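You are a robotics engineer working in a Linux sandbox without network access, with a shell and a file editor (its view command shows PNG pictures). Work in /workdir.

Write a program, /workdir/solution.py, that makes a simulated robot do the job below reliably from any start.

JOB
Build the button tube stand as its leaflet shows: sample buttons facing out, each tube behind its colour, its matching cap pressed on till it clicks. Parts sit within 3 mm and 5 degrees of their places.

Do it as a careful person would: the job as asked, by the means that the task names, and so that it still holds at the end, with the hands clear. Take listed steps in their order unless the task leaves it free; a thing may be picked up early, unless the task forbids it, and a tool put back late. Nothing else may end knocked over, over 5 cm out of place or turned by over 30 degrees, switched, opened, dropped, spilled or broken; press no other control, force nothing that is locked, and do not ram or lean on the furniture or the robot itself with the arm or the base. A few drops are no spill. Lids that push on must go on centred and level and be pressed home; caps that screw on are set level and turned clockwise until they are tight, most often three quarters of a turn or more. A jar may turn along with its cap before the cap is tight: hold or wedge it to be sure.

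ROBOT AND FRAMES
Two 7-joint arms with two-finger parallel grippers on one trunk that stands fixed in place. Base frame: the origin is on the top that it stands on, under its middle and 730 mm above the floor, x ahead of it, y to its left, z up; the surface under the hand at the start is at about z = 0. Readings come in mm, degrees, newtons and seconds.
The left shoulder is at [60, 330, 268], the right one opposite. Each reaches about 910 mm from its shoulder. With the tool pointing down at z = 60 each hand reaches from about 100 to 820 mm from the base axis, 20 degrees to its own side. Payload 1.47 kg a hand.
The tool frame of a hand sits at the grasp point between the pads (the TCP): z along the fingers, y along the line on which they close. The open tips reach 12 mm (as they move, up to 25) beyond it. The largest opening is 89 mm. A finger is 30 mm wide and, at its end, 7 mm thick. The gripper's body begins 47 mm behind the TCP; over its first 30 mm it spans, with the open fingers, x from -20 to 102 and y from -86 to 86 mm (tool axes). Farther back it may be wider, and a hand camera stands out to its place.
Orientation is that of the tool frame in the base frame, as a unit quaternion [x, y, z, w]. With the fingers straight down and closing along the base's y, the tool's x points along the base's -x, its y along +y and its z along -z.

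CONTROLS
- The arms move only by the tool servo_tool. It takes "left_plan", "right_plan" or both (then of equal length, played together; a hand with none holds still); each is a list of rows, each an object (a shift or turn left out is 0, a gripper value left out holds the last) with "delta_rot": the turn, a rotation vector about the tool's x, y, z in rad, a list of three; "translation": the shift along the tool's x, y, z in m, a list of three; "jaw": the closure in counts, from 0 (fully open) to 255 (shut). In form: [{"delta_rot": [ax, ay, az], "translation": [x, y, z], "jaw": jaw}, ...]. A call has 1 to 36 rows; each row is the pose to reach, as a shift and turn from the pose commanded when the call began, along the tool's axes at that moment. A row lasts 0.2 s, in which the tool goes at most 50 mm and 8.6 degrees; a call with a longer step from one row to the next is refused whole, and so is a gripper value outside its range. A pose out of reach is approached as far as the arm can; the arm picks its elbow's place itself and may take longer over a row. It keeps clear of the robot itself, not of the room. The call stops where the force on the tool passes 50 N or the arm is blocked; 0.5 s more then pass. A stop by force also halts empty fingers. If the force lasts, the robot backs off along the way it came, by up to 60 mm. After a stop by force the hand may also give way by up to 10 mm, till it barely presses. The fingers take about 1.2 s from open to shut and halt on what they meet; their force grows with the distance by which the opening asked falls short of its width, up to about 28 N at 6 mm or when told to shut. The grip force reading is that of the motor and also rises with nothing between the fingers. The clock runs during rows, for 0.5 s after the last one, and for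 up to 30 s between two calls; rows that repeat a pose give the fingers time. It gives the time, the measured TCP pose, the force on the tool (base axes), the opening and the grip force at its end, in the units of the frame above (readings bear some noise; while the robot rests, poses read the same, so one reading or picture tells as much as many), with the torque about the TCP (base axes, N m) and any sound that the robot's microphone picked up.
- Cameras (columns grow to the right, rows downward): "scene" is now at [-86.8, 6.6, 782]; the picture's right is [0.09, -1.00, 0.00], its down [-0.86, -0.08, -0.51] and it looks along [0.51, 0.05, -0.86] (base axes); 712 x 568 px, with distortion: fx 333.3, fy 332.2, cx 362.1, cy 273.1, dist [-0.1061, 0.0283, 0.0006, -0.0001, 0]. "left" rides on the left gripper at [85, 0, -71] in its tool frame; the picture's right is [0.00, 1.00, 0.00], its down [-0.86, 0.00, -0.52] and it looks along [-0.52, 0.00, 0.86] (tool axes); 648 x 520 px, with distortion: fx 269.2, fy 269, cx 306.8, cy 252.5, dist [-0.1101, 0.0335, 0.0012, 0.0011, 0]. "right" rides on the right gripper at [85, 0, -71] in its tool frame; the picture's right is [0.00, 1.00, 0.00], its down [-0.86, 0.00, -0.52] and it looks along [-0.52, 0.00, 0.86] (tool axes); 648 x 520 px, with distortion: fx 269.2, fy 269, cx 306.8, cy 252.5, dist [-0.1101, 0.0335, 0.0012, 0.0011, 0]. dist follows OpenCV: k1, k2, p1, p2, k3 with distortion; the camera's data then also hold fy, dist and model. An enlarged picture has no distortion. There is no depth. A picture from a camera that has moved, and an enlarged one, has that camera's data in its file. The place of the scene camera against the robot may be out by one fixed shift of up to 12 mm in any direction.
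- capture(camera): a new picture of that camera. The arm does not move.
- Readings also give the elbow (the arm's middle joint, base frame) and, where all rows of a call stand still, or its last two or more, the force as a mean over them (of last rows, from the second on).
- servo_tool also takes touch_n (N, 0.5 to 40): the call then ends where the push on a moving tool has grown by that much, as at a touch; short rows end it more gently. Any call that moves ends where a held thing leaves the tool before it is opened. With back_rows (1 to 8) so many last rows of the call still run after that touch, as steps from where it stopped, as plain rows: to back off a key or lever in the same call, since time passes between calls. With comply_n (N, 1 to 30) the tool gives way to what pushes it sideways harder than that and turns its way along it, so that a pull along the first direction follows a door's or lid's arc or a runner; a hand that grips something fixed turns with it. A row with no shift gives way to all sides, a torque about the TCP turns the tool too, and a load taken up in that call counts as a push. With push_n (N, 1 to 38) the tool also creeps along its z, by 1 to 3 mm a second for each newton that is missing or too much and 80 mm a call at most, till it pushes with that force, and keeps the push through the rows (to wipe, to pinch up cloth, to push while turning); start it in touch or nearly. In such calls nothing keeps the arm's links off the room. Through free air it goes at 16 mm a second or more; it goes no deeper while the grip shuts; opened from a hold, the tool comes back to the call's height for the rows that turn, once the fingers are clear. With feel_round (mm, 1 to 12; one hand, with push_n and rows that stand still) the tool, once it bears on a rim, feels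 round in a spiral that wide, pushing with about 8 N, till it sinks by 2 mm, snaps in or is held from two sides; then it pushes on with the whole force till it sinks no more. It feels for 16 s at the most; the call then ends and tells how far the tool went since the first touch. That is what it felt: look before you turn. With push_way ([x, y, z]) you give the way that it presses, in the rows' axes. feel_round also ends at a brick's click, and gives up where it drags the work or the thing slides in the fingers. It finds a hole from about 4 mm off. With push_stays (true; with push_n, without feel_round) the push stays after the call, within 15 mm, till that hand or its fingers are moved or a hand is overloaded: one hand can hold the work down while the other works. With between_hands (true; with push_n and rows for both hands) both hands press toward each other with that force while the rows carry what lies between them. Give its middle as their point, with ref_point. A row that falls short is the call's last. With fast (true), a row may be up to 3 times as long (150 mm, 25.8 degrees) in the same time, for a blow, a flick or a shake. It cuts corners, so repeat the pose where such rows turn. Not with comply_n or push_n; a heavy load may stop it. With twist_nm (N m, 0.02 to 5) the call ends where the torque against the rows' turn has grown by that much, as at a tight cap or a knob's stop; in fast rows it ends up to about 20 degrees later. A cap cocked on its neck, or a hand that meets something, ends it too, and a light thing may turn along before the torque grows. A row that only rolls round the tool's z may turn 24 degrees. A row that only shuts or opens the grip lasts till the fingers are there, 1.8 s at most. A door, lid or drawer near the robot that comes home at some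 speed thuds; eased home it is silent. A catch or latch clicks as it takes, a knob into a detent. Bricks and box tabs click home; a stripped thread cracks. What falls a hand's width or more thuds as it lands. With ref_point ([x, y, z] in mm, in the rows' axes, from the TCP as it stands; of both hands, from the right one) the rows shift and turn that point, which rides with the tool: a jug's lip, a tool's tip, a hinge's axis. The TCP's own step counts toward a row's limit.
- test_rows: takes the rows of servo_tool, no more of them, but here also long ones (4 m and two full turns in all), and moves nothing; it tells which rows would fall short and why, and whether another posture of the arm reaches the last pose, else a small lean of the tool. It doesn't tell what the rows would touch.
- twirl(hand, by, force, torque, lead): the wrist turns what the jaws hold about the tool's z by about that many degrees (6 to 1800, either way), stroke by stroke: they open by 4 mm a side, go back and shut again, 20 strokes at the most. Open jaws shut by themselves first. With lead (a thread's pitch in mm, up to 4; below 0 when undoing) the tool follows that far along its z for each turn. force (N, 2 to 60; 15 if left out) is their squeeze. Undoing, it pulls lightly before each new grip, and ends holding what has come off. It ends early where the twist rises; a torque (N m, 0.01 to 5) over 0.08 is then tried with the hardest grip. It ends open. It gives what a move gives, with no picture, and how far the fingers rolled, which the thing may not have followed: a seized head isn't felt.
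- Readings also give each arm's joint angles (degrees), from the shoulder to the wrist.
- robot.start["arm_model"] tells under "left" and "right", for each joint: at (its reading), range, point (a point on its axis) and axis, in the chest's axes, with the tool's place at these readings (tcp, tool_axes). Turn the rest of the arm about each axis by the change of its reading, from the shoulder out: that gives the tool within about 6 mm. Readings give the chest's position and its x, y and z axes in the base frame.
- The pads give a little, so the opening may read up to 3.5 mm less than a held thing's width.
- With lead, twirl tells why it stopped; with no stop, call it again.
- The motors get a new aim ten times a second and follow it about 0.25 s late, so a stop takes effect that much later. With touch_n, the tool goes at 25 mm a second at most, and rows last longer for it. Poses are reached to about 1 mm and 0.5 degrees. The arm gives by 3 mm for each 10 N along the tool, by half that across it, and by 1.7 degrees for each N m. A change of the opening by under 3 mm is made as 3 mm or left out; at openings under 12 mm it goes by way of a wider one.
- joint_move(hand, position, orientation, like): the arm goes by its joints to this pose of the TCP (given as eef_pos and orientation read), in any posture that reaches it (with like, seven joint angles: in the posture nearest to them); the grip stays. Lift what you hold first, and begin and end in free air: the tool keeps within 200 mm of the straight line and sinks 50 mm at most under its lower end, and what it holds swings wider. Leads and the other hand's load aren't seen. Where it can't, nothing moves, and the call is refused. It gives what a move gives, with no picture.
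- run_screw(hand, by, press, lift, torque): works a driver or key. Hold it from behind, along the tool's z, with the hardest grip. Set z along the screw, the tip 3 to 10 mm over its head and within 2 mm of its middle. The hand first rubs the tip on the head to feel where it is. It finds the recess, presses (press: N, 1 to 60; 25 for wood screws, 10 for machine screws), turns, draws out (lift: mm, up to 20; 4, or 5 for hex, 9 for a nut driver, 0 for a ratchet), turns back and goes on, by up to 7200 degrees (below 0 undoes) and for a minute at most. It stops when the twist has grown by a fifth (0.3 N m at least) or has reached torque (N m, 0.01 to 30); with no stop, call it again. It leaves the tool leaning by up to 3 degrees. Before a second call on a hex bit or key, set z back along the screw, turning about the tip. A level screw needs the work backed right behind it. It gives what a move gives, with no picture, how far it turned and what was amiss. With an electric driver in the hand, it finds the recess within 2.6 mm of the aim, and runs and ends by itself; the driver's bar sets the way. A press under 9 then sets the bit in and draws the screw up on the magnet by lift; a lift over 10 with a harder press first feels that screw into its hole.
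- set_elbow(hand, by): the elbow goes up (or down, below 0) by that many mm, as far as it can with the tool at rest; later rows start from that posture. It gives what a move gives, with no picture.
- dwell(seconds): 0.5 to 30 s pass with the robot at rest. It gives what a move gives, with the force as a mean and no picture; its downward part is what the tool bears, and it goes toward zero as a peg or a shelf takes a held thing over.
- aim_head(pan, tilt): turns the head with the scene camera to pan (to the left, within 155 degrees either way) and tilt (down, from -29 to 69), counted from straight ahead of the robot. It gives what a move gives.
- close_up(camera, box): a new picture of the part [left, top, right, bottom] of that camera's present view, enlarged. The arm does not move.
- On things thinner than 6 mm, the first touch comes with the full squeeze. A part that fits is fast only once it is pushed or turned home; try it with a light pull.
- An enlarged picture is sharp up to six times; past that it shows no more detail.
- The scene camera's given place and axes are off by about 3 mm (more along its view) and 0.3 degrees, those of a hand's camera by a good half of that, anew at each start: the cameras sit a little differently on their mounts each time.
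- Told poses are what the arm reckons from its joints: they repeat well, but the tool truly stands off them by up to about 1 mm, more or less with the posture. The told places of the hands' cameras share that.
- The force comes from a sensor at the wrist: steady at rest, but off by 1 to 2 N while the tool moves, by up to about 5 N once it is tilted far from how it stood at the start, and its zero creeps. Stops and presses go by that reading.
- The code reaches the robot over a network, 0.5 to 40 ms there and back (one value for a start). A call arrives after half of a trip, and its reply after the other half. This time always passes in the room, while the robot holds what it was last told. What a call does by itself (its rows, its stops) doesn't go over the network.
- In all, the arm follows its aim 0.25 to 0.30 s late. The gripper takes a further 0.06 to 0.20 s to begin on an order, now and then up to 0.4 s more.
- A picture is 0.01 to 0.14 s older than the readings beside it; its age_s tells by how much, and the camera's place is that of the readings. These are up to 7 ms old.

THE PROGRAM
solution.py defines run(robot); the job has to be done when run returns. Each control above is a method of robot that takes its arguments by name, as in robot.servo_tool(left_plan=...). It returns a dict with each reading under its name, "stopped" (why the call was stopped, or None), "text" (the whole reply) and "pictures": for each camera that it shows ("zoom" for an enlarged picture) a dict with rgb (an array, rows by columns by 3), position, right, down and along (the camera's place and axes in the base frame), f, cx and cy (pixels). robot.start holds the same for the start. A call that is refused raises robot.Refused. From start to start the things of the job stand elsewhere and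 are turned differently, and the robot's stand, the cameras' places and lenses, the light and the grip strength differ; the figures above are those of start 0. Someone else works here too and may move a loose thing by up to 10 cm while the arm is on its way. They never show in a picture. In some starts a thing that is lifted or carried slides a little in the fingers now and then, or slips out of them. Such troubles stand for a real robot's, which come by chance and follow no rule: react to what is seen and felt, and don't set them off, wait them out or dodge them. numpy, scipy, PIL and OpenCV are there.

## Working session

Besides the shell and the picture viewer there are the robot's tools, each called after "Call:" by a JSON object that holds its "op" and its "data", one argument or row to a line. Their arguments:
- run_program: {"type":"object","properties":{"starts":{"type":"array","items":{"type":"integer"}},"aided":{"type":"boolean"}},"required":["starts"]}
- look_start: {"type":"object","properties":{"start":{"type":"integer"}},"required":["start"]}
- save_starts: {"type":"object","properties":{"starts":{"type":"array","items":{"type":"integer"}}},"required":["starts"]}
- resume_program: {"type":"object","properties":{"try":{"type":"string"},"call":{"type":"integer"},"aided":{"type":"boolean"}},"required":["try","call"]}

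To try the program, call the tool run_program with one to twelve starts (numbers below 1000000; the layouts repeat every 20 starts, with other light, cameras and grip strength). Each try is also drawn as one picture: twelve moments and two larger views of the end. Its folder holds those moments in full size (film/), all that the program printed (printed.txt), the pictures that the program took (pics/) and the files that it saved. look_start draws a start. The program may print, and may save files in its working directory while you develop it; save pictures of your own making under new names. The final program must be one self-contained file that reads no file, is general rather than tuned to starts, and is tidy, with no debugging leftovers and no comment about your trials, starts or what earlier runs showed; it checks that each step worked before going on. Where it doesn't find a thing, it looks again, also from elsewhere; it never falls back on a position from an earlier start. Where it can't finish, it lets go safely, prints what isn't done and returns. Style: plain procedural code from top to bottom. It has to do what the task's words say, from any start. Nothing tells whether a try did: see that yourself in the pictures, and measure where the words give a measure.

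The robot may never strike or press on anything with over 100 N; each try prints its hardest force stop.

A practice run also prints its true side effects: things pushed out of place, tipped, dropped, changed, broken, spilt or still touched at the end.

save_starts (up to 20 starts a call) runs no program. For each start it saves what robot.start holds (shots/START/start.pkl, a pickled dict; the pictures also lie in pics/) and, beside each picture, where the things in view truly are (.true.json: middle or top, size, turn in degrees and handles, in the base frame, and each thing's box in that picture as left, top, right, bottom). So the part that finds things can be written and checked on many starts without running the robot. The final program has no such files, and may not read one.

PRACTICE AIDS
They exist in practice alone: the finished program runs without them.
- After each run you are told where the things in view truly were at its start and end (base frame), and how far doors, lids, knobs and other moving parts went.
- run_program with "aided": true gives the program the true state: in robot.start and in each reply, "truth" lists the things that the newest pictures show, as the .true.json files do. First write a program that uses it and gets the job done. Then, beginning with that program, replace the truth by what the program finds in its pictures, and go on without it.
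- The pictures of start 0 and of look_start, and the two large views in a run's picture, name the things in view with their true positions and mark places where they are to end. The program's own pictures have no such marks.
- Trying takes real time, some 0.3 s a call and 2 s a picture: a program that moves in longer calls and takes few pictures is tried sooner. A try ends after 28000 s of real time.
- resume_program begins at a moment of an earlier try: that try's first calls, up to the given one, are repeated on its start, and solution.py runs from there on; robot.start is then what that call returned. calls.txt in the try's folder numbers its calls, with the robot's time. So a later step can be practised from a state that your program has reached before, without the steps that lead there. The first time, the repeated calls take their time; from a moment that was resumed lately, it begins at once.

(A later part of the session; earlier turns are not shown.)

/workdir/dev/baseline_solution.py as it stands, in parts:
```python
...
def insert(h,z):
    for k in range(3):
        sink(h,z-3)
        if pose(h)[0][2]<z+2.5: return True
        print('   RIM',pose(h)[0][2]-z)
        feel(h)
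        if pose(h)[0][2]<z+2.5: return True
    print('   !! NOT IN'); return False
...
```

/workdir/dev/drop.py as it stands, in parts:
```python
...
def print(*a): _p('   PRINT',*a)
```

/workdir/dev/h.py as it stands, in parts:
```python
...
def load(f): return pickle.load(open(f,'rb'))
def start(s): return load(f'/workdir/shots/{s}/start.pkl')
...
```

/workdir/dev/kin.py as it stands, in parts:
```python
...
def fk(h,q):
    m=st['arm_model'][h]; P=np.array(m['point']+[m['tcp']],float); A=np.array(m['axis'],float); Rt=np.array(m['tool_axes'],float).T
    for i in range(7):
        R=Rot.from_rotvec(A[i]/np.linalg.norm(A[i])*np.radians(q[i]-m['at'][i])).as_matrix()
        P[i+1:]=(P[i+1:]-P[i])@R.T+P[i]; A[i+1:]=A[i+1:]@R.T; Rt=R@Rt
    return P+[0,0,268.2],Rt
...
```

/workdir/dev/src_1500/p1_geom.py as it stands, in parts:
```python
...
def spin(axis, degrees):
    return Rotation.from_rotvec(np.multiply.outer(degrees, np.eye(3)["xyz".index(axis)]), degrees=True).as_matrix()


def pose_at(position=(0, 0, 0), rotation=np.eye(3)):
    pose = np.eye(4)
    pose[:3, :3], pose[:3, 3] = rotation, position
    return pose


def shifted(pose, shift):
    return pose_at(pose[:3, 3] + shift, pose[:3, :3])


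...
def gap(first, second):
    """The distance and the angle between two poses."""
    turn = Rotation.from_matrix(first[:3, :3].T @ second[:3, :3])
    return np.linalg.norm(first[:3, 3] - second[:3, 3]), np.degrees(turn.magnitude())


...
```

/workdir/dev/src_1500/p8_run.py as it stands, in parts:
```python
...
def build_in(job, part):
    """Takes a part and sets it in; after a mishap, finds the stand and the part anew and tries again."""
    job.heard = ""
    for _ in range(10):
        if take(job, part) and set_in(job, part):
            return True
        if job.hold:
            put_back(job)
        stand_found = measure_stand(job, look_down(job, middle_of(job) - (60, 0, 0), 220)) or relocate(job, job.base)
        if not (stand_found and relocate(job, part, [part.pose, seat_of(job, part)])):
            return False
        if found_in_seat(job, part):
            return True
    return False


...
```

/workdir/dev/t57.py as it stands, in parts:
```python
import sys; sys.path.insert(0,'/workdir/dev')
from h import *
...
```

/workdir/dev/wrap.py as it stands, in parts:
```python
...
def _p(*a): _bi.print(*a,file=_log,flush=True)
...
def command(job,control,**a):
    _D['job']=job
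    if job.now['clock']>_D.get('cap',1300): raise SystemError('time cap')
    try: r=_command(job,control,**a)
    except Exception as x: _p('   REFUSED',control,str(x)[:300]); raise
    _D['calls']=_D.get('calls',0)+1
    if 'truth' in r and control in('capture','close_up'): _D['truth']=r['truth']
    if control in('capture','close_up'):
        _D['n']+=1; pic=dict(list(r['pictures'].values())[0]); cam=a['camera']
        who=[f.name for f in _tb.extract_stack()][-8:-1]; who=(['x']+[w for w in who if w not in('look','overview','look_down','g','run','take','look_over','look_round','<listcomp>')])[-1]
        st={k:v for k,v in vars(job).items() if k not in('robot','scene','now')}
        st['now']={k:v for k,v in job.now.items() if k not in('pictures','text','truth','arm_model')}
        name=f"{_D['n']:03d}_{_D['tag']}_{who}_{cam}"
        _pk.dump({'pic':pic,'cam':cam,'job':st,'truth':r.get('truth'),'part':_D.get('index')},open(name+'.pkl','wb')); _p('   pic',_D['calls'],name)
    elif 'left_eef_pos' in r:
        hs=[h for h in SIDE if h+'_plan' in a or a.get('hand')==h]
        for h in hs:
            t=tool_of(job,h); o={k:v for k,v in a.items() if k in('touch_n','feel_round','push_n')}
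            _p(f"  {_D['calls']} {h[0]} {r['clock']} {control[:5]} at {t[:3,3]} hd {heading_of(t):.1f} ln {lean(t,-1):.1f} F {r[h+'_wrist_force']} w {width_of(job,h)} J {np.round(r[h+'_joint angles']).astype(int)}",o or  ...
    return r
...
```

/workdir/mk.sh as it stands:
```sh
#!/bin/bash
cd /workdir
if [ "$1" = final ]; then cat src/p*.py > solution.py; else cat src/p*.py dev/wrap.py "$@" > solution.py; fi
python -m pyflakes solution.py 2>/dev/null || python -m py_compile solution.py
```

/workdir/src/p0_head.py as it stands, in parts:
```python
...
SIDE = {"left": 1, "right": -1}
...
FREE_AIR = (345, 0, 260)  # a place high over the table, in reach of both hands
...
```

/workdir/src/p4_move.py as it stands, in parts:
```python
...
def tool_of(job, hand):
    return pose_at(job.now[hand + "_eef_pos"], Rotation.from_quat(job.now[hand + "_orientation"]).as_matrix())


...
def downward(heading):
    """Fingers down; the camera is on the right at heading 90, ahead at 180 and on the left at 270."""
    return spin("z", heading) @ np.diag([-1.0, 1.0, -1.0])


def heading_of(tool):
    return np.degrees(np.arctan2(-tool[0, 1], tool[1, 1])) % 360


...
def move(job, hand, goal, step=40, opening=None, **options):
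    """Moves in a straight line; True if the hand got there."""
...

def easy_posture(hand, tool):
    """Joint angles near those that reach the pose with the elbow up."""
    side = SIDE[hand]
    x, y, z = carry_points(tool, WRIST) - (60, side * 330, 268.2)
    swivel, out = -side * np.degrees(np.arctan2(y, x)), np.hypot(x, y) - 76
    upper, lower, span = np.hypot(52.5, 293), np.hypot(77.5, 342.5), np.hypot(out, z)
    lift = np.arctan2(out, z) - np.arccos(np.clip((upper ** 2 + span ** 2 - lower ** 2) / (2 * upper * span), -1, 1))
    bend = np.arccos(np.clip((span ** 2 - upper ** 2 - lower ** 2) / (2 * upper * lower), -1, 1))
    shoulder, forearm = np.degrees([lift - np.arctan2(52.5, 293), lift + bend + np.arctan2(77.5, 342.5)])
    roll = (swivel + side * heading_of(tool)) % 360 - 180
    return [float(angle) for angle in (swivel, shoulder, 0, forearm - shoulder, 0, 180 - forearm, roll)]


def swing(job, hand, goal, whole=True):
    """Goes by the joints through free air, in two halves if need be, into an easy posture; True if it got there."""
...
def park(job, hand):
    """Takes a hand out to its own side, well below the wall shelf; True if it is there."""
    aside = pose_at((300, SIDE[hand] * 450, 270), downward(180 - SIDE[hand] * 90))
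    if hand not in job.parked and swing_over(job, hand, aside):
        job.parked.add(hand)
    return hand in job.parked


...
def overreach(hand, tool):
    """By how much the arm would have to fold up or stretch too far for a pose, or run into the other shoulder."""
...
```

```bash
cd /workdir && f(){ cut -c1-225 | sed 's/F \[[^]]*\]//'; }; grep -B14 -A6 -m1 "was blocked" runs/052_start80/log.txt | f; echo ==== 81;  grep -B16 -A8 -m1 "was blocked" runs/052_start81/log.txt | f; echo; grep -B7 -A3 REFUSED runs/052_start83/log.txt | f
```

```text
   track blue cap sup 0.82 moved [-0.14  1.48  0.02] err [-0.22 -0.06  1.02] yaw 0.00 tilt 180.0/180
  459 r 801.6 servo at [365.7 -39.9  75. ] hd 137.2 ln 0.2  w 46.7 J [ 36   6   7 138  -1  36  87]   
  460 r 803.5 servo at [365.6 -40.6  39.8] hd 137.2 ln 0.1  w 46.7 J [ 42  11   1 139   0  30  86] {'touch_n': 6}  
  461 r 804.9 servo at [365.7 -40.6  40.1] hd 136.8 ln 0.1  w 32.9 J [ 42  11   1 139   0  30  87]   
   by_top False
  462 r 806.7 servo at [365.3 -40.5 200.3] hd 136.8 ln 0.1  w 32.9 J [ 41  -8   2 130   0  58  86]   
  463 r 808.0 servo at [344.8   0.3 279.4] hd 136.8 ln 0.0  w 32.9 J [ 43  -8   6 117   1  71  92]   
  464 r 811.0 joint at [344.6 -19.1 259.9] hd 90.0 ln 90.0  w 32.9 J [103 -88 -86 164  21   3 -17]   
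  465 l 813.3 joint at [344.9 142.1 279.6] hd 89.8 ln 90.0  w 87.6 J [  54  -36  -64  159   65   69 -135]   
  466 l 814.5 servo at [344.2  52.  259.6] hd 90.0 ln 90.0  w 44.1 J [  73  -27  -63  158   87   63 -147]   
  467 l 815.3 servo at [345.   52.1 259.6] hd 90.0 ln 90.0  w 44.1 J [  74  -27  -63  158   87   63 -147]   
  468 l 817.2 servo at [345.   16.5 260.3] hd 90.0 ln 90.0  w 44.1 J [  80  -23  -63  156   96   62 -150] {'touch_n': 6}  
  469 l 818.6 servo at [345.1  16.6 260.3] hd 90.0 ln 90.0  w 32.9 J [  80  -23  -63  156   96   62 -150]   
  470 r 819.8 servo at [344.9 -19.5 260.1] hd 0.0 ln 90.0  w 47.7 J [103 -88 -86 164  21   3 -17]   
  471 r 821.9 servo at [342.7 -36.  260. ] hd 0.1 ln 90.2  w 47.7 J [ 98 -87 -86 165  21   8 -17]  stopped in row 3 (right hand): the arm was blocked (upper arm on somet 
  472 r 823.5 servo at [343.2 -33.  259.8] hd 56.4 ln 90.2  w 47.7 J [ 99 -87 -86 165  21   7 -17]  stopped in row 2 (right hand): the arm was blocked (upper arm on somet 
  473 r 824.6 joint at [358.7 -49.6 271.6] hd 264.4 ln 89.6  w 47.7 J [ 95 -86 -84 164  19   8 -19]  stopped (right hand): the arm was blocked (upper arm on something outs 
   !! hand_over True
   by_top True
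  474 l 825.4 servo at [344.9  16.5 260.2] hd 89.9 ln 90.0  w 32.9 J [  81  -23  -63  156   96   62 -150]   
  475 l 826.1 servo at [344.9  15.4 260.1] hd 90.0 ln 90.0  w 32.9 J [  81  -23  -62  156   96   62 -150]   
==== 81
  287 l 497.4 joint at [344.9  17.8 258. ] hd 269.9 ln 45.2  w 27.5 J [ 66 -30 -28 150  40  34  98]   
  288 r 500.2 joint at [ 344.6 -146.9  338.1] hd 200.5 ln 45.0  w 88.8 J [ 37 -44 -23 145  30  64  -8]   
  289 r 501.4 servo at [344.5 -57.  317.5] hd 200.8 ln 44.8  w 42.1 J [ 44 -35 -15 146  39  51  -6]   
  290 r 502.1 servo at [344.4 -57.1 317.5] hd 200.8 ln 45.0  w 42.1 J [ 44 -35 -15 146  39  50  -6]   
  291 r 504.1 servo at [344.4 -32.6 292.7] hd 200.8 ln 45.0  w 42.1 J [ 47 -31 -14 147  44  45  -8] {'touch_n': 6}  
  292 r 505.4 servo at [344.9 -32.7 292.4] hd 200.4 ln 44.8  w 27.5 J [ 47 -31 -14 147  44  44  -8]   
  293 l 506.6 servo at [345.1  17.3 257.8] hd 269.8 ln 45.3  w 42.1 J [ 66 -30 -28 150  40  34  97]   
  294 l 507.8 servo at [345.3  49.7 289.8] hd 270.0 ln 45.3  w 42.1 J [ 59 -36 -27 150  33  42 102]   
  295 l 508.9 servo at [344.9 139.5 309.6] hd 270.0 ln 45.3  w 42.1 J [ 48 -47 -32 150  23  56 101]   
  296 l 513.9 joint at [299.8 450.8 270. ] hd 89.9 ln 0.1  w 42.1 J [ -28  -42    1  146    0   77 -117]   
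   !! hand_over True
   pic 297 068_black_tube_held_by_top_right
   hold black tube [-0.32 -0.01 46.34] err [-0.29  2.01 -2.52] yaw 0.00 tilt 45.0/135
   by_top False
  298 r 515.1 servo at [344.8 -32.7 292.2] hd 200.5 ln 45.0  w 27.5 J [ 47 -31 -14 147  44  44  -8]   
  299 r 515.9 servo at [344.8 -32.7 293.1] hd 200.5 ln 45.0  w 27.5 J [ 47 -31 -14 147  44  44  -8]   
  300 r 518.3 joint at [359.4 -53.4 287.2] hd 196.8 ln 81.2  w 27.5 J [ 79 -44 -60 155  70  41 -40]  stopped (right hand): the arm was blocked (forearm on something outsid 
   !! hand_over False
   !! take black tube False
  301 r 519.0 servo at [360.5 -53.1 289.2] hd 196.8 ln 81.2  w 27.5 J [ 79 -44 -60 155  70  41 -39]   
  302 r 519.8 servo at [346.8 -46.1 267.3] hd 198.1 ln 81.4  w 27.5 J [ 81 -44 -62 157  73  40 -45]   
  303 r 522.0 joint at [345.4  -0.1 306.4] hd 221.1 ln 0.1  w 27.5 J [ 48  -8   1 113   0  75   8]   
  304 r 523.8 servo at [345.4   0.1 191. ] hd 221.2 ln 0.0  w 27.5 J [ 47  -4   2 128   0  56   8]   
  305 r 525.3 servo at [449.2  44.  190.9] hd 221.2 ln 0.0  w 27.5 J [ 44  15   0 104   0  61   3]   
  306 r 530.0 servo at [449.3  43.9  96.6] hd 221.2 ln 0.0  w 27.5 J [ 43  22   0 110   0  47   3] {'touch_n': 5} stopped in row 6 (right hand): the force on the tool changed by as muc 

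  504 l 976.8 joint at [299.9 450.5 269.6] hd 89.8 ln 0.1  w 42.5 J [ -28  -42    1  146    0   77 -118]   
   !! hand_over True
   pic 505 105_teal_tube_held_by_top_right
   hold teal tube [-0.19  0.02 45.76] err [ 0.07 -1.54 -0.07] yaw 0.00 tilt 90.3/90
   by_top True
  506 r 977.9 servo at [345.4 -46.2 259.7] hd 270.7 ln 90.3  w 28.1 J [ 61 -18 -51 158  92  73 -88]   
  507 r 978.7 servo at [345.4 -46.2 259.7] hd 270.7 ln 90.3  w 28.1 J [ 61 -18 -51 158  92  73 -88]   
   REFUSED joint_move it found no way there; nothing moved
  508 r 982.2 joint at [345.5 -21.2 284. ] hd 180.0 ln 0.3  w 28.1 J [ 46 -11   1 120   0  72  47]   
  509 r 984.8 joint at [344.8   0.1 306. ] hd 89.0 ln 0.0  w 27.8 J [ 44  -8   5 113   1  75 140]   
  510 r 986.4 servo at [344.8   0.3 216.8] hd 89.1 ln 0.0  w 27.8 J [ 43  -6   6 125   1  61 140]   
```

View /workdir/runs/052_start80/film.png

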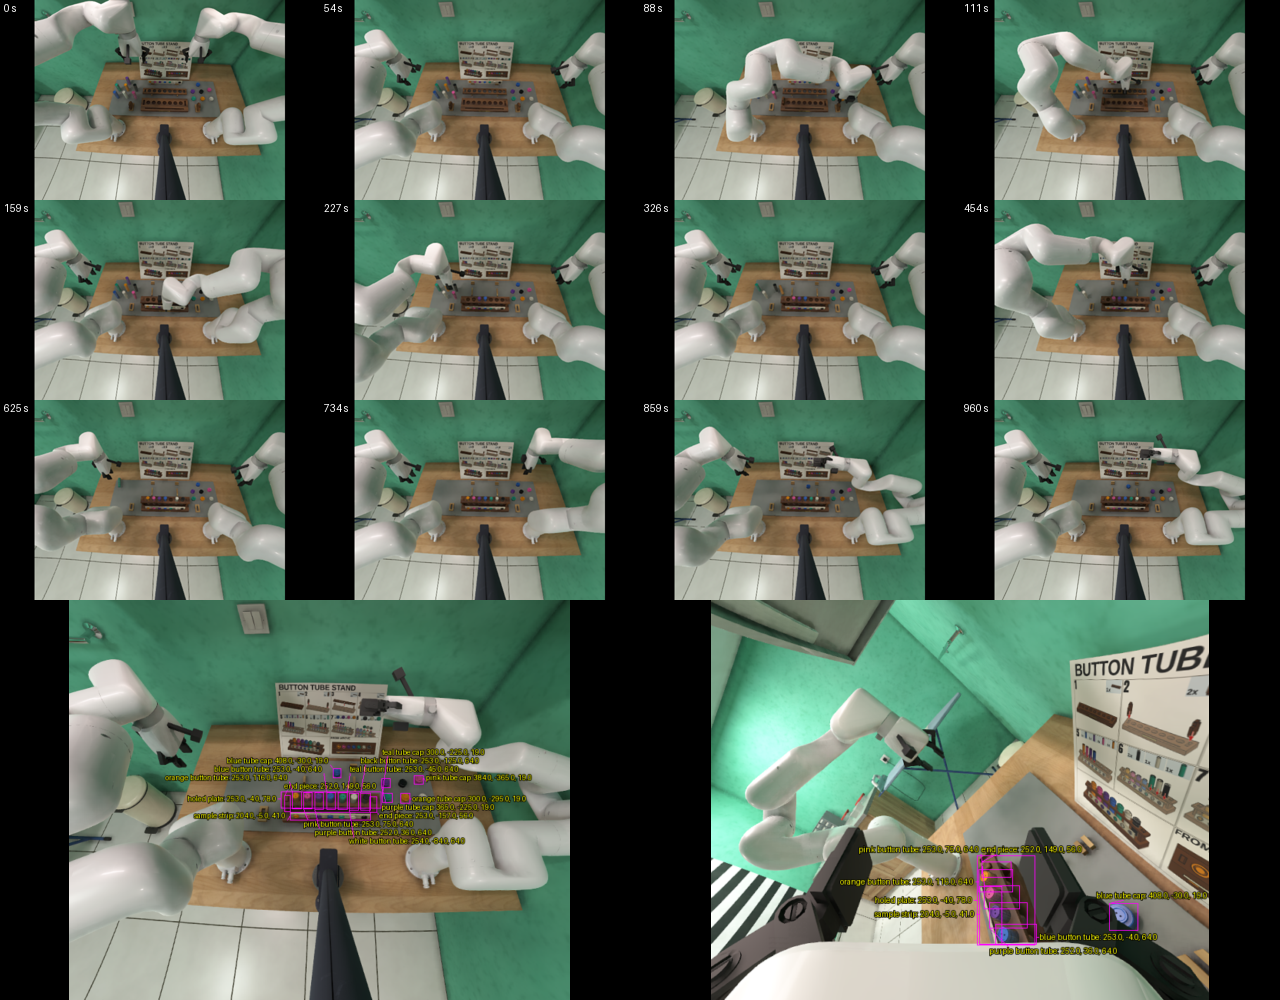

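```bash
cd /workdir && python - <<'E'
def sub(f,a,b):
    s=open(f).read(); assert s.count(a)==1,(f,a,s.count(a)); open(f,'w').write(s.replace(a,b))
sub('src/p4_move.py','''    roll = (swivel + side * heading_of(tool)) % 360 - 180
    return [float(angle) for angle in (swivel, shoulder, 0, forearm - shoulder, 0, 180 - forearm, roll)]
''','''    at_wrist = (spin("z", -side * swivel) @ spin("y", forearm)).T @ tool[:3, :3]
    twist, pitch, roll = Rotation.from_matrix(at_wrist).as_euler("ZYZ", degrees=True) * (-side, 1, -side)
    return [float(angle) for angle in (swivel, shoulder, 0, forearm - shoulder, twist, pitch, roll % 360 - 180)]
''')
E
cat > dev/t58.py <<'E'
import sys; sys.path.insert(0,'/workdir/dev')
from h import *
old={}; exec(''.join(open(f).read() for f in sorted(glob.glob('/workdir/dev/src_1500/p*.py'))),old)
st=start(200); M=st['arm_model']
def fk(hand,q):
    m=M[hand]; T=np.eye(4); J=m['joints']
    for j,a in zip(J,q):
        R=Rotation.from_rotvec(np.array(j['axis'])*(a-j['at']),degrees=True).as_matrix(); p=np.array(j['point'],float)
        T=T@pose_at(p-R@p,R)
    return shifted(T@pose_at(m['tcp'],np.array(m['tool_axes']).T),(0,0,268.2))
print([j['range'] for j in M['right']['joints']])
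for hand in SIDE:
    s=SIDE[hand]
    for tilt in (0,45,90):
        for hd in (180,90,270,0):
            t=pose_at(FREE_AIR,spin('x',-s*tilt)@downward(hd)); q=easy_posture(hand,t)
            print(hand,tilt,hd,np.round(q),np.round(gap(t,fk(hand,q)),1),np.abs(np.subtract(q,old['easy_posture'](hand,t))).max().round(1))
E
python dev/t58.py
```

```text
Traceback (most recent call last):
  File "/workdir/dev/t58.py", line 11, in <module>
    print([j['range'] for j in M['right']['joints']])
                               ~~~~~~~~~~^^^^^^^^^^
KeyError: 'joints'
```

```bash
cd /workdir && cat dev/kin.py | head -30; python - <<'E'
import pickle; m=pickle.load(open('/workdir/shots/200/start.pkl','rb'))['arm_model']; print({k:(v if k!='left' else '') for k,v in m.items()})
E
```

```text
import numpy as np, pickle
from scipy.spatial.transform import Rotation as Rot
st=pickle.load(open('/workdir/shots/0/start.pkl','rb'))
def fk(h,q):
    m=st['arm_model'][h]; P=np.array(m['point']+[m['tcp']],float); A=np.array(m['axis'],float); Rt=np.array(m['tool_axes'],float).T
    for i in range(7):
        R=Rot.from_rotvec(A[i]/np.linalg.norm(A[i])*np.radians(q[i]-m['at'][i])).as_matrix()
        P[i+1:]=(P[i+1:]-P[i])@R.T+P[i]; A[i+1:]=A[i+1:]@R.T; Rt=R@Rt
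    return P+[0,0,268.2],Rt
def swivel(h,q):
    P,_=fk(h,q); s,e,w=P[0],P[3],P[4]; a=(w-s)/np.linalg.norm(w-s); up=np.array([0,0,1])-a*a[2]; up/=np.linalg.norm(up); v=e-s
    return np.degrees(np.arctan2(v@np.cross(a,up),v@up))
{'left': '', 'right': {'at': [81.07, -31.13, -47.39, 120.59, -22.63, 82.28, -138.69], 'range': [[-175.0, 175.0], [-116.0, 118.0], [-175.0, 175.0], [-3.0, 181.0], [-175.0, 175.0], [-95.0, 178.0], [-175.0, 175.0]], 'point': [[60.0, -330.0, 0.0], [60.0, -330.0, 0.0], [36.5, -479.6, 250.8], [79.4, -455.6, 269.2], [361.1, -247.4, 294.1], [361.1, -247.4, 294.1], [418.2, -197.3, 197.1]], 'axis': [[0.0, 0.0, 1.0], [-0.9879, 0.1552, 0.0], [-0.0802, -0.5107, 0.856], [-0.5711, 0.7274, 0.3805], [0.7441, 0.6545, -0.1343], [-0.6605, 0.7508, -0.0009], [0.0006, -0.0007, -1.0]], 'slides': [False, False, False, False, False, False, False], 'tcp': [418.3, -197.4, 47.3], 'tool_axes': [[-1.0, -0.0004, -0.0006], [-0.0004, 1.0, -0.0007], [0.0006, -0.0007, -1.0]]}}
```

```bash
cd /workdir && cat > dev/t58.py <<'E'
import sys; sys.path.insert(0,'/workdir/dev')
from h import *
import kin
old={}; exec(''.join(open(f).read() for f in sorted(glob.glob('/workdir/dev/src_1500/p*.py'))),old)
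for hand in SIDE:
    s=SIDE[hand]
    for tilt in (0,45,90):
        for hd in (180,90,270,0):
            t=pose_at(FREE_AIR,spin('x',-s*tilt)@downward(hd)); q=easy_posture(hand,t); P,R=kin.fk(hand,q)
            print(hand,tilt,hd,np.round(q),np.round(gap(t,pose_at(P[-1],R)),1),np.abs(np.subtract(q,old['easy_posture'](hand,t))).max().round(1),'elbow',P[3].round())
E
python dev/t58.py
```

```text
left 0 180 [ 49.  -7.   0. 120.  -0.  68.  49.] [0.1 0. ] 0.0 elbow [ 69. 320. 566.]
left 0 90 [ 49.  -7.   0. 120.  -0.  68. -41.] [0.1 0. ] 0.0 elbow [ 69. 320. 566.]
left 0 270 [ 49.  -7.   0. 120.  -0.  68. 139.] [0.1 0. ] 0.0 elbow [ 69. 320. 566.]
left 0 0 [  49.   -7.    0.  120.   -0.   68. -131.] [0.1 0. ] 0.0 elbow [ 69. 320. 566.]
left 45 180 [ 29. -26.   0. 149.  56.  48.  -8.] [44.7  0. ] 56.5 elbow [-11. 369. 555.]
left 45 90 [ 29. -26.   0. 149.  56.  48. -98.] [44.8  0. ] 56.5 elbow [-11. 369. 555.]
left 45 270 [ 29. -26.   0. 149.  56.  48.  82.] [44.8  0. ] 56.5 elbow [-11. 369. 555.]
left 45 0 [ 29. -26.   0. 149.  56.  48. 172.] [44.9  0. ] 323.8 elbow [-11. 369. 555.]
left 90 180 [ 16.  -2.   0. 164. 106.  85. -73.] [91.  0.] 105.6 elbow [101. 318. 563.]
left 90 90 [  16.   -2.    0.  164.  106.   85. -163.] [91.1  0. ] 105.6 elbow [101. 318. 563.]
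left 90 270 [ 16.  -2.   0. 164. 106.  85.  17.] [90.9  0. ] 105.6 elbow [101. 318. 563.]
left 90 0 [ 16.  -2.   0. 164. 106.  85. 107.] [91.  0.] 270.7 elbow [101. 318. 563.]
right 0 180 [ 49.  -7.   0. 120.   0.  68.  49.] [0.1 0. ] 0.0 elbow [  69. -319.  566.]
right 0 90 [ 49.  -7.   0. 120.  -0.  68. 139.] [0.1 0. ] 0.0 elbow [  69. -319.  566.]
right 0 270 [ 49.  -7.   0. 120.   0.  68. -41.] [0.1 0. ] 0.0 elbow [  69. -319.  566.]
right 0 0 [  49.   -7.    0.  120.    0.   68. -131.] [0.1 0. ] 0.0 elbow [  69. -319.  566.]
right 45 180 [ 29. -26.   0. 149.  56.  48.  -8.] [44.8  0. ] 56.5 elbow [ -11. -369.  555.]
right 45 90 [ 29. -26.   0. 149.  56.  48.  82.] [44.7  0. ] 56.5 elbow [ -11. -369.  555.]
right 45 270 [ 29. -26.   0. 149.  56.  48. -98.] [44.8  0. ] 56.5 elbow [ -11. -369.  555.]
right 45 0 [ 29. -26.   0. 149.  56.  48. 172.] [44.7  0. ] 323.8 elbow [ -11. -369.  555.]
right 90 180 [ 16.  -2.   0. 164. 106.  85. -73.] [91.1  0. ] 118.1 elbow [ 101. -318.  563.]
right 90 90 [ 16.  -2.   0. 164. 106.  85.  17.] [91.1  0. ] 105.6 elbow [ 101. -318.  563.]
right 90 270 [  16.   -2.    0.  164.  106.   85. -163.] [91.1  0. ] 105.6 elbow [ 101. -318.  563.]
right 90 0 [ 16.  -2.   0. 164. 106.  85. 107.] [91.  0.] 270.7 elbow [ 101. -318.  563.]
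```

```bash
cd /workdir && cat > dev/xQ.py <<'E'
def run(robot):
    job=SimpleNamespace(robot=robot,now=robot.start,heard='',parked=set(),aims={})
    for h in SIDE: job.aims[h]=tool_of(job,h)
    for h in SIDE: park(job,h)
    def rep(h): return f"{np.round(job.now[h+'_joint angles'][2])}/{round(job.now[h+'_elbow'][1])}"+('!' if job.now['stopped'] else '')
    for h in ('right','left'):
        s=SIDE[h]
        for tilt in (45,90):
            for hd in (180,90,270,0):
                t=pose_at(FREE_AIR,spin('x',-s*tilt)@downward(hd))@pose_at((0,0,-20)); o=[h,tilt,hd]
                _p('==',o)
                o+=[swing(job,h,pose_at(FREE_AIR,downward(135))),swing(job,h,t),rep(h)]
                o+=[move(job,h,t@pose_at((0,0,-45)),20),move(job,h,shifted(job.aims[h],(0,s*90,20))),rep(h)]
                far=job.aims[h]; o+=[park(job,h),swing(job,h,far),rep(h),move(job,h,t),rep(h),swing(job,h,pose_at((345,0,300),downward(90))),rep(h)]
                _bi.print(*o)
        park(job,h)
E
./mk.sh dev/xQ.py
```

```text
(no output)
```

Call:
{"op": "run_program", "data": {
  "starts": [81],
  "aided": true
}}

```text
start 81: the program ran to its end; ended at 323 s after 132 calls; force stops 0; side effects: none; picture: runs/053_start81/film.png
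truly, at the start (base frame, mm): holed plate middle [405.0, 50.0, 26.0], turned -90.0 degrees; sample strip middle [488.0, 50.0, 31.0], turned -90.0 degrees; end piece middle [270.0, 295.0, 45.0], turned -90.0 degrees; end piece middle [270.0, -195.0, 45.0], turned -90.0 degrees; orange button tube middle [415.0, 345.0, 54.0], turned -90.0 degrees; pink button tube middle [350.0, 275.0, 54.0], turned -90.0 degrees; purple button tube middle [480.0, 345.0, 54.0], turned -90.0 degrees; blue button tube middle [350.0, 415.0, 54.0], turned -90.0 degrees; teal button tube middle [415.0, 415.0, 54.0], turned -90.0 degrees; white button tube middle [350.0, 345.0, 54.0], turned -90.0 degrees; black button tube middle [415.0, 275.0, 54.0], turned -90.0 degrees; orange tube cap middle [350.0, -245.0, 19.0], turned -90.0 degrees; pink tube cap middle [415.0, -315.0, 19.0], turned -90.0 degrees; purple tube cap middle [398.0, -168.0, 19.0], turned -81.0 degrees; blue tube cap middle [480.0, -245.0, 19.0], turned -90.0 degrees; teal tube cap middle [350.0, -175.0, 19.0], turned -90.0 degrees
truly, at the end (base frame, mm): holed plate middle [405.0, 50.0, 26.0], turned -90.0 degrees; sample strip middle [488.0, 50.0, 31.0], turned -90.0 degrees; end piece middle [270.0, 295.0, 45.0], turned -90.0 degrees; end piece middle [270.0, -195.0, 45.0], turned -90.0 degrees; orange button tube middle [415.0, 345.0, 54.0], turned -90.0 degrees; pink button tube middle [350.0, 275.0, 54.0], turned -90.0 degrees; purple button tube middle [480.0, 345.0, 54.0], turned -90.0 degrees; blue button tube middle [350.0, 415.0, 54.0], turned -90.0 degrees; teal button tube middle [415.0, 415.0, 54.0], turned -90.0 degrees; white button tube middle [350.0, 345.0, 54.0], turned -90.0 degrees; black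 button tube middle [415.0, 275.0, 54.0], turned -90.0 degrees; orange tube cap middle [350.0, -245.0, 19.0], turned -90.0 degrees; pink tube cap middle [415.0, -315.0, 19.0], turned -90.0 degrees; purple tube cap middle [398.0, -168.0, 19.0], turned -81.0 degrees; blue tube cap middle [480.0, -245.0, 19.0], turned -90.0 degrees; teal tube cap middle [350.0, -175.0, 19.0], turned -90.0 degrees
right 45 180 True True 4.0/-369 True True -10.0/-389 True True 1.0/-342 True 18.0/-336 True -0.0/-323
right 45 90 True True 4.0/-369 True True -10.0/-387 True True 2.0/-338 True 19.0/-333 True -0.0/-323
right 45 270 True True 4.0/-368 True True -10.0/-390 True True 2.0/-337 True 18.0/-334 True 2.0/-322
right 45 0 True True 14.0/-346 True True 4.0/-329 True True 3.0/-336 True 20.0/-330 True -0.0/-323
right 90 180 True True -13.0/-343 True True -28.0/-362 True True 11.0/-311 True 26.0/-304 True 1.0/-323
right 90 90 True True -14.0/-343 True True -28.0/-363 True True 9.0/-313 True 25.0/-306 True -1.0/-323
right 90 270 True True -10.0/-340 True True -26.0/-358 True True 4.0/-319 True 20.0/-311 True 4.0/-322
right 90 0 True True -1.0/-331 True True -17.0/-345 True True 11.0/-310 True 27.0/-304 True -2.0/-323
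left 45 180 True True 4.0/369 True True -10.0/389 True True 1.0/342 True 18.0/336 True 2.0/322
left 45 90 True True 4.0/368 True True -10.0/389 True True 2.0/337 True 18.0/334 True 2.0/322
left 45 270 True True 2.0/372 True True -10.0/392 True True 2.0/339 True 19.0/333 True 3.0/321
left 45 0 True True 12.0/348 True True 4.0/328 True True 3.0/336 True 20.0/330 True 2.0/323
left 90 180 True True -14.0/344 True True -29.0/364 True True 9.0/313 True 25.0/306 True 3.0/321
left 90 90 True True -10.0/341 True True -26.0/358 True True 4.0/319 True 20.0/311 True 2.0/321
left 90 270 True True -11.0/342 True True -26.0/360 True True 9.0/313 True 24.0/307 True 3.0/321
left 90 0 True True 0.0/330 True True -15.0/344 True True 10.0/312 True 26.0/305 True 5.0/320
```

```bash
cd /workdir && grep -c REFUSED runs/053_start81/log.txt; python - <<'E'
def sub(f,a,b):
    s=open(f).read(); assert s.count(a)==1,(f,a,s.count(a)); open(f,'w').write(s.replace(a,b))
sub('src/p4_move.py','''    return [float(angle) for angle in (swivel, shoulder, 0, forearm - shoulder, twist,''','''    if abs(twist) > 130:
        twist, pitch, roll = twist - np.copysign(180, twist), -pitch, roll + 180
    return [float(angle) for angle in (swivel, shoulder, 0, forearm - shoulder, twist,''')
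sub('src/p8_run.py','for _ in range(10):','for _ in range(12):')
E
cat > dev/t59.py <<'E'
import sys; sys.path.insert(0,'/workdir/dev')
from h import *
import kin
old={}; exec(''.join(open(f).read() for f in sorted(glob.glob('/workdir/dev/src_1500/p*.py'))),old)
r=np.random.default_rng(0); E=[];D=[];Q=[]
for k in range(3000):
    hand=['left','right'][k%2]; tilt=r.uniform(0,55)*(k%4>1); a=r.uniform(0,360)
    t=pose_at((r.uniform(290,500),r.uniform(-215,560)*SIDE[hand],r.uniform(205,300)),spin('z',a)@spin('y',tilt)@spin('z',-a)@downward(r.uniform(0,360)))
    if overreach(hand,t)>0: continue
    q=easy_posture(hand,t); P,R=kin.fk(hand,q); E.append(gap(t,pose_at(P[-1],R))[1]); Q.append(q)
    if not tilt: D.append(np.abs(np.subtract(q,old['easy_posture'](hand,t))).max())
print(len(E),max(E),'down: max change',max(D)); print(np.min(Q,0),np.max(Q,0))
E
python dev/t59.py; ./mk.sh final; awk 'length>120{print FILENAME": "FNR}' solution.py; wc solution.py; python -m pyflakes solution.py; grep -nE "open\(|pickle|truth|start[0-9]|TODO|debug" solution.py
```

```text
0
2897 0.013179432589172304 down: max change 1.1368683772161603e-13
[ -63.42  -70.14    0.     43.46 -118.85  -14.99 -179.92] [ 81.63  56.73   0.   177.78 109.19 125.82 179.9 ]
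 1512  9635 73372 solution.py
740:def in_the_open(hand, tool):
749:    if (in_the_open(hand, job.aims[hand]) - job.aims[hand])[:2, 3].any():
751:    if gap(job.aims[hand], in_the_open(hand, job.aims[hand]))[0] > 5:
752:        move(job, hand, in_the_open(hand, job.aims[hand]), 25)
753:    return swing(job, hand, in_the_open(hand, goal))
python3.13: No module named pyflakes
```

```bash
cd /workdir && python - <<'E'
import ast,re,builtins,symtable
s=open('solution.py').read(); t=ast.parse(s)
top=[n.name for n in t.body if isinstance(n,ast.FunctionDef)]+[x.id for n in t.body if isinstance(n,ast.Assign) for g in n.targets for x in ast.walk(g) if isinstance(x,ast.Name)]+[(a.asname or a.name) for n in t.body if isinstance(n,(ast.Import,ast.ImportFrom)) for a in n.names]
used={n.id for n in ast.walk(t) if isinstance(n,ast.Name) and isinstance(n.ctx,ast.Load)}
print('unused',[n for n in top if n not in used]); print('dups',[n for n in set(top) if top.count(n)>1])
def walk(st):
    for y in st.get_symbols():
        if y.is_global() and y.is_referenced() and y.get_name() not in top and not hasattr(builtins,y.get_name()): print('undefined',st.get_name(),y.get_name())
    for c in st.get_children(): walk(c)
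walk(symtable.symtable(s,'s','exec'))
for f in [n for n in t.body if isinstance(n,ast.FunctionDef)]:
    L={n.id for n in ast.walk(f) if isinstance(n,ast.Name) and isinstance(n.ctx,ast.Load)}
    u=[n.id for n in ast.walk(f) if isinstance(n,ast.Name) and isinstance(n.ctx,ast.Store) and n.id not in L and n.id!='_']+[a.arg for a in f.args.args if a.arg not in L]
    if u: print(f.name,u)
print(len(re.findall(r'\n{4,}',s)), re.findall(r'[^\n]\n\n?def .*',s)[:5])
E
rm -rf dev/src_1715; cp -r src dev/src_1715; cp solution.py dev/final_1715.py; md5sum solution.py
```

```text
unused []
dups []
model ['z']
seat_of ['job']
0 ['y\n\ndef spin(axis, degrees):', ')\ndef model(kind, fine=True):', ')\ndef outside(size, is_round=False):', 's\n\ndef view_of(picture, tool=None, mount=CAMERA_PLACE, opening=0):', 's\n\ndef outline_score(shape, poses, view, like, reach):']
3d22270d5c6fda80fa7f4b7da661ef29  solution.py
```

```bash
cd /workdir && sed -i -E 's/(seats?_of)\(job, ?/\1(/g; s/(seats?_of)\(j, ?/\1(/g' src/*.py dev/wrap.py dev/drop.py && sed -i 's/    x, y, z = SIZES\[kind\]\r\?$/    x, y, _ = SIZES[kind]/' src/p1_geom.py && ./mk.sh final && diff dev/final_1715.py solution.py | grep '^>' | cut -c1-130; python - <<'E'
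import ast
s=open('/workdir/solution.py').read(); t=ast.parse(s)
sig={n.name:n.args for n in t.body if isinstance(n,ast.FunctionDef)}
for c in ast.walk(t):
    if isinstance(c,ast.Call) and isinstance(c.func,ast.Name) and c.func.id in sig and not any(isinstance(a,ast.Starred) for a in c.args):
        a=sig[c.func.id]; n=len(c.args)+len([k for k in c.keywords if k.arg in [x.arg for x in a.args]])
        if n<len(a.args)-len(a.defaults) or (len(c.args)>len(a.args) and not a.vararg): print('ARGS',c.func.id,c.lineno)
for f in [n for n in t.body if isinstance(n,ast.FunctionDef)]:
    L={n.id for n in ast.walk(f) if isinstance(n,ast.Name) and isinstance(n.ctx,ast.Load)}
    u=[n.id for n in ast.walk(f) if isinstance(n,ast.Name) and isinstance(n.ctx,ast.Store) and n.id not in L and n.id!='_']+[a.arg for a in f.args.args if a.arg not in L]
    if u: print(f.name,u)
E
cp solution.py dev/final_1720.py; md5sum solution.py
```

```text
>     x, y, _ = SIZES[kind]
>         half_hidden = part.kind == "tube" and gap(seed, seat_of(part))[0] < 15
>         wrist, seat = tool @ pose_at(WRIST), seat_of(part)
> def seat_of(part):
> def seats_of(part):
>     return [seat_of(part) @ pose_at(rotation=spin("z", turn)) for turn in turns]
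>     return min(seats_of(part), key=lambda seat: abs(heading_of(seat @ np.linalg.inv(job.hold.pose)) - wanted))
>         above = pose_at((*seat_of(cap)[:2, 3], TRAVEL), downward(90))
>             move(job, hand, at_height(above, seat_of(cap)[2, 3] + 20), 20, touch_n=32)
>             tube.pose = fit(model("tube"), seat_of(tube), [view], solids_of(job.parts, tube), [1, 1, 0, 0, 0, 0])
>             and best_fit(part, job.parts, [view], [seat_of(part)], np.full(6, 0.6))[1] > SEEN[part.kind])
>     distance, angle = min((gap(part.pose, seat) for seat in seats_of(part)), key=lambda both: both[1])
>         if not (stand_found and relocate(job, part, [part.pose, seat_of(part)])):
>                 part.pose, part.seated = seat_of(part), True
c849446d5aefe5422322ebe88cc4473d  solution.py
```

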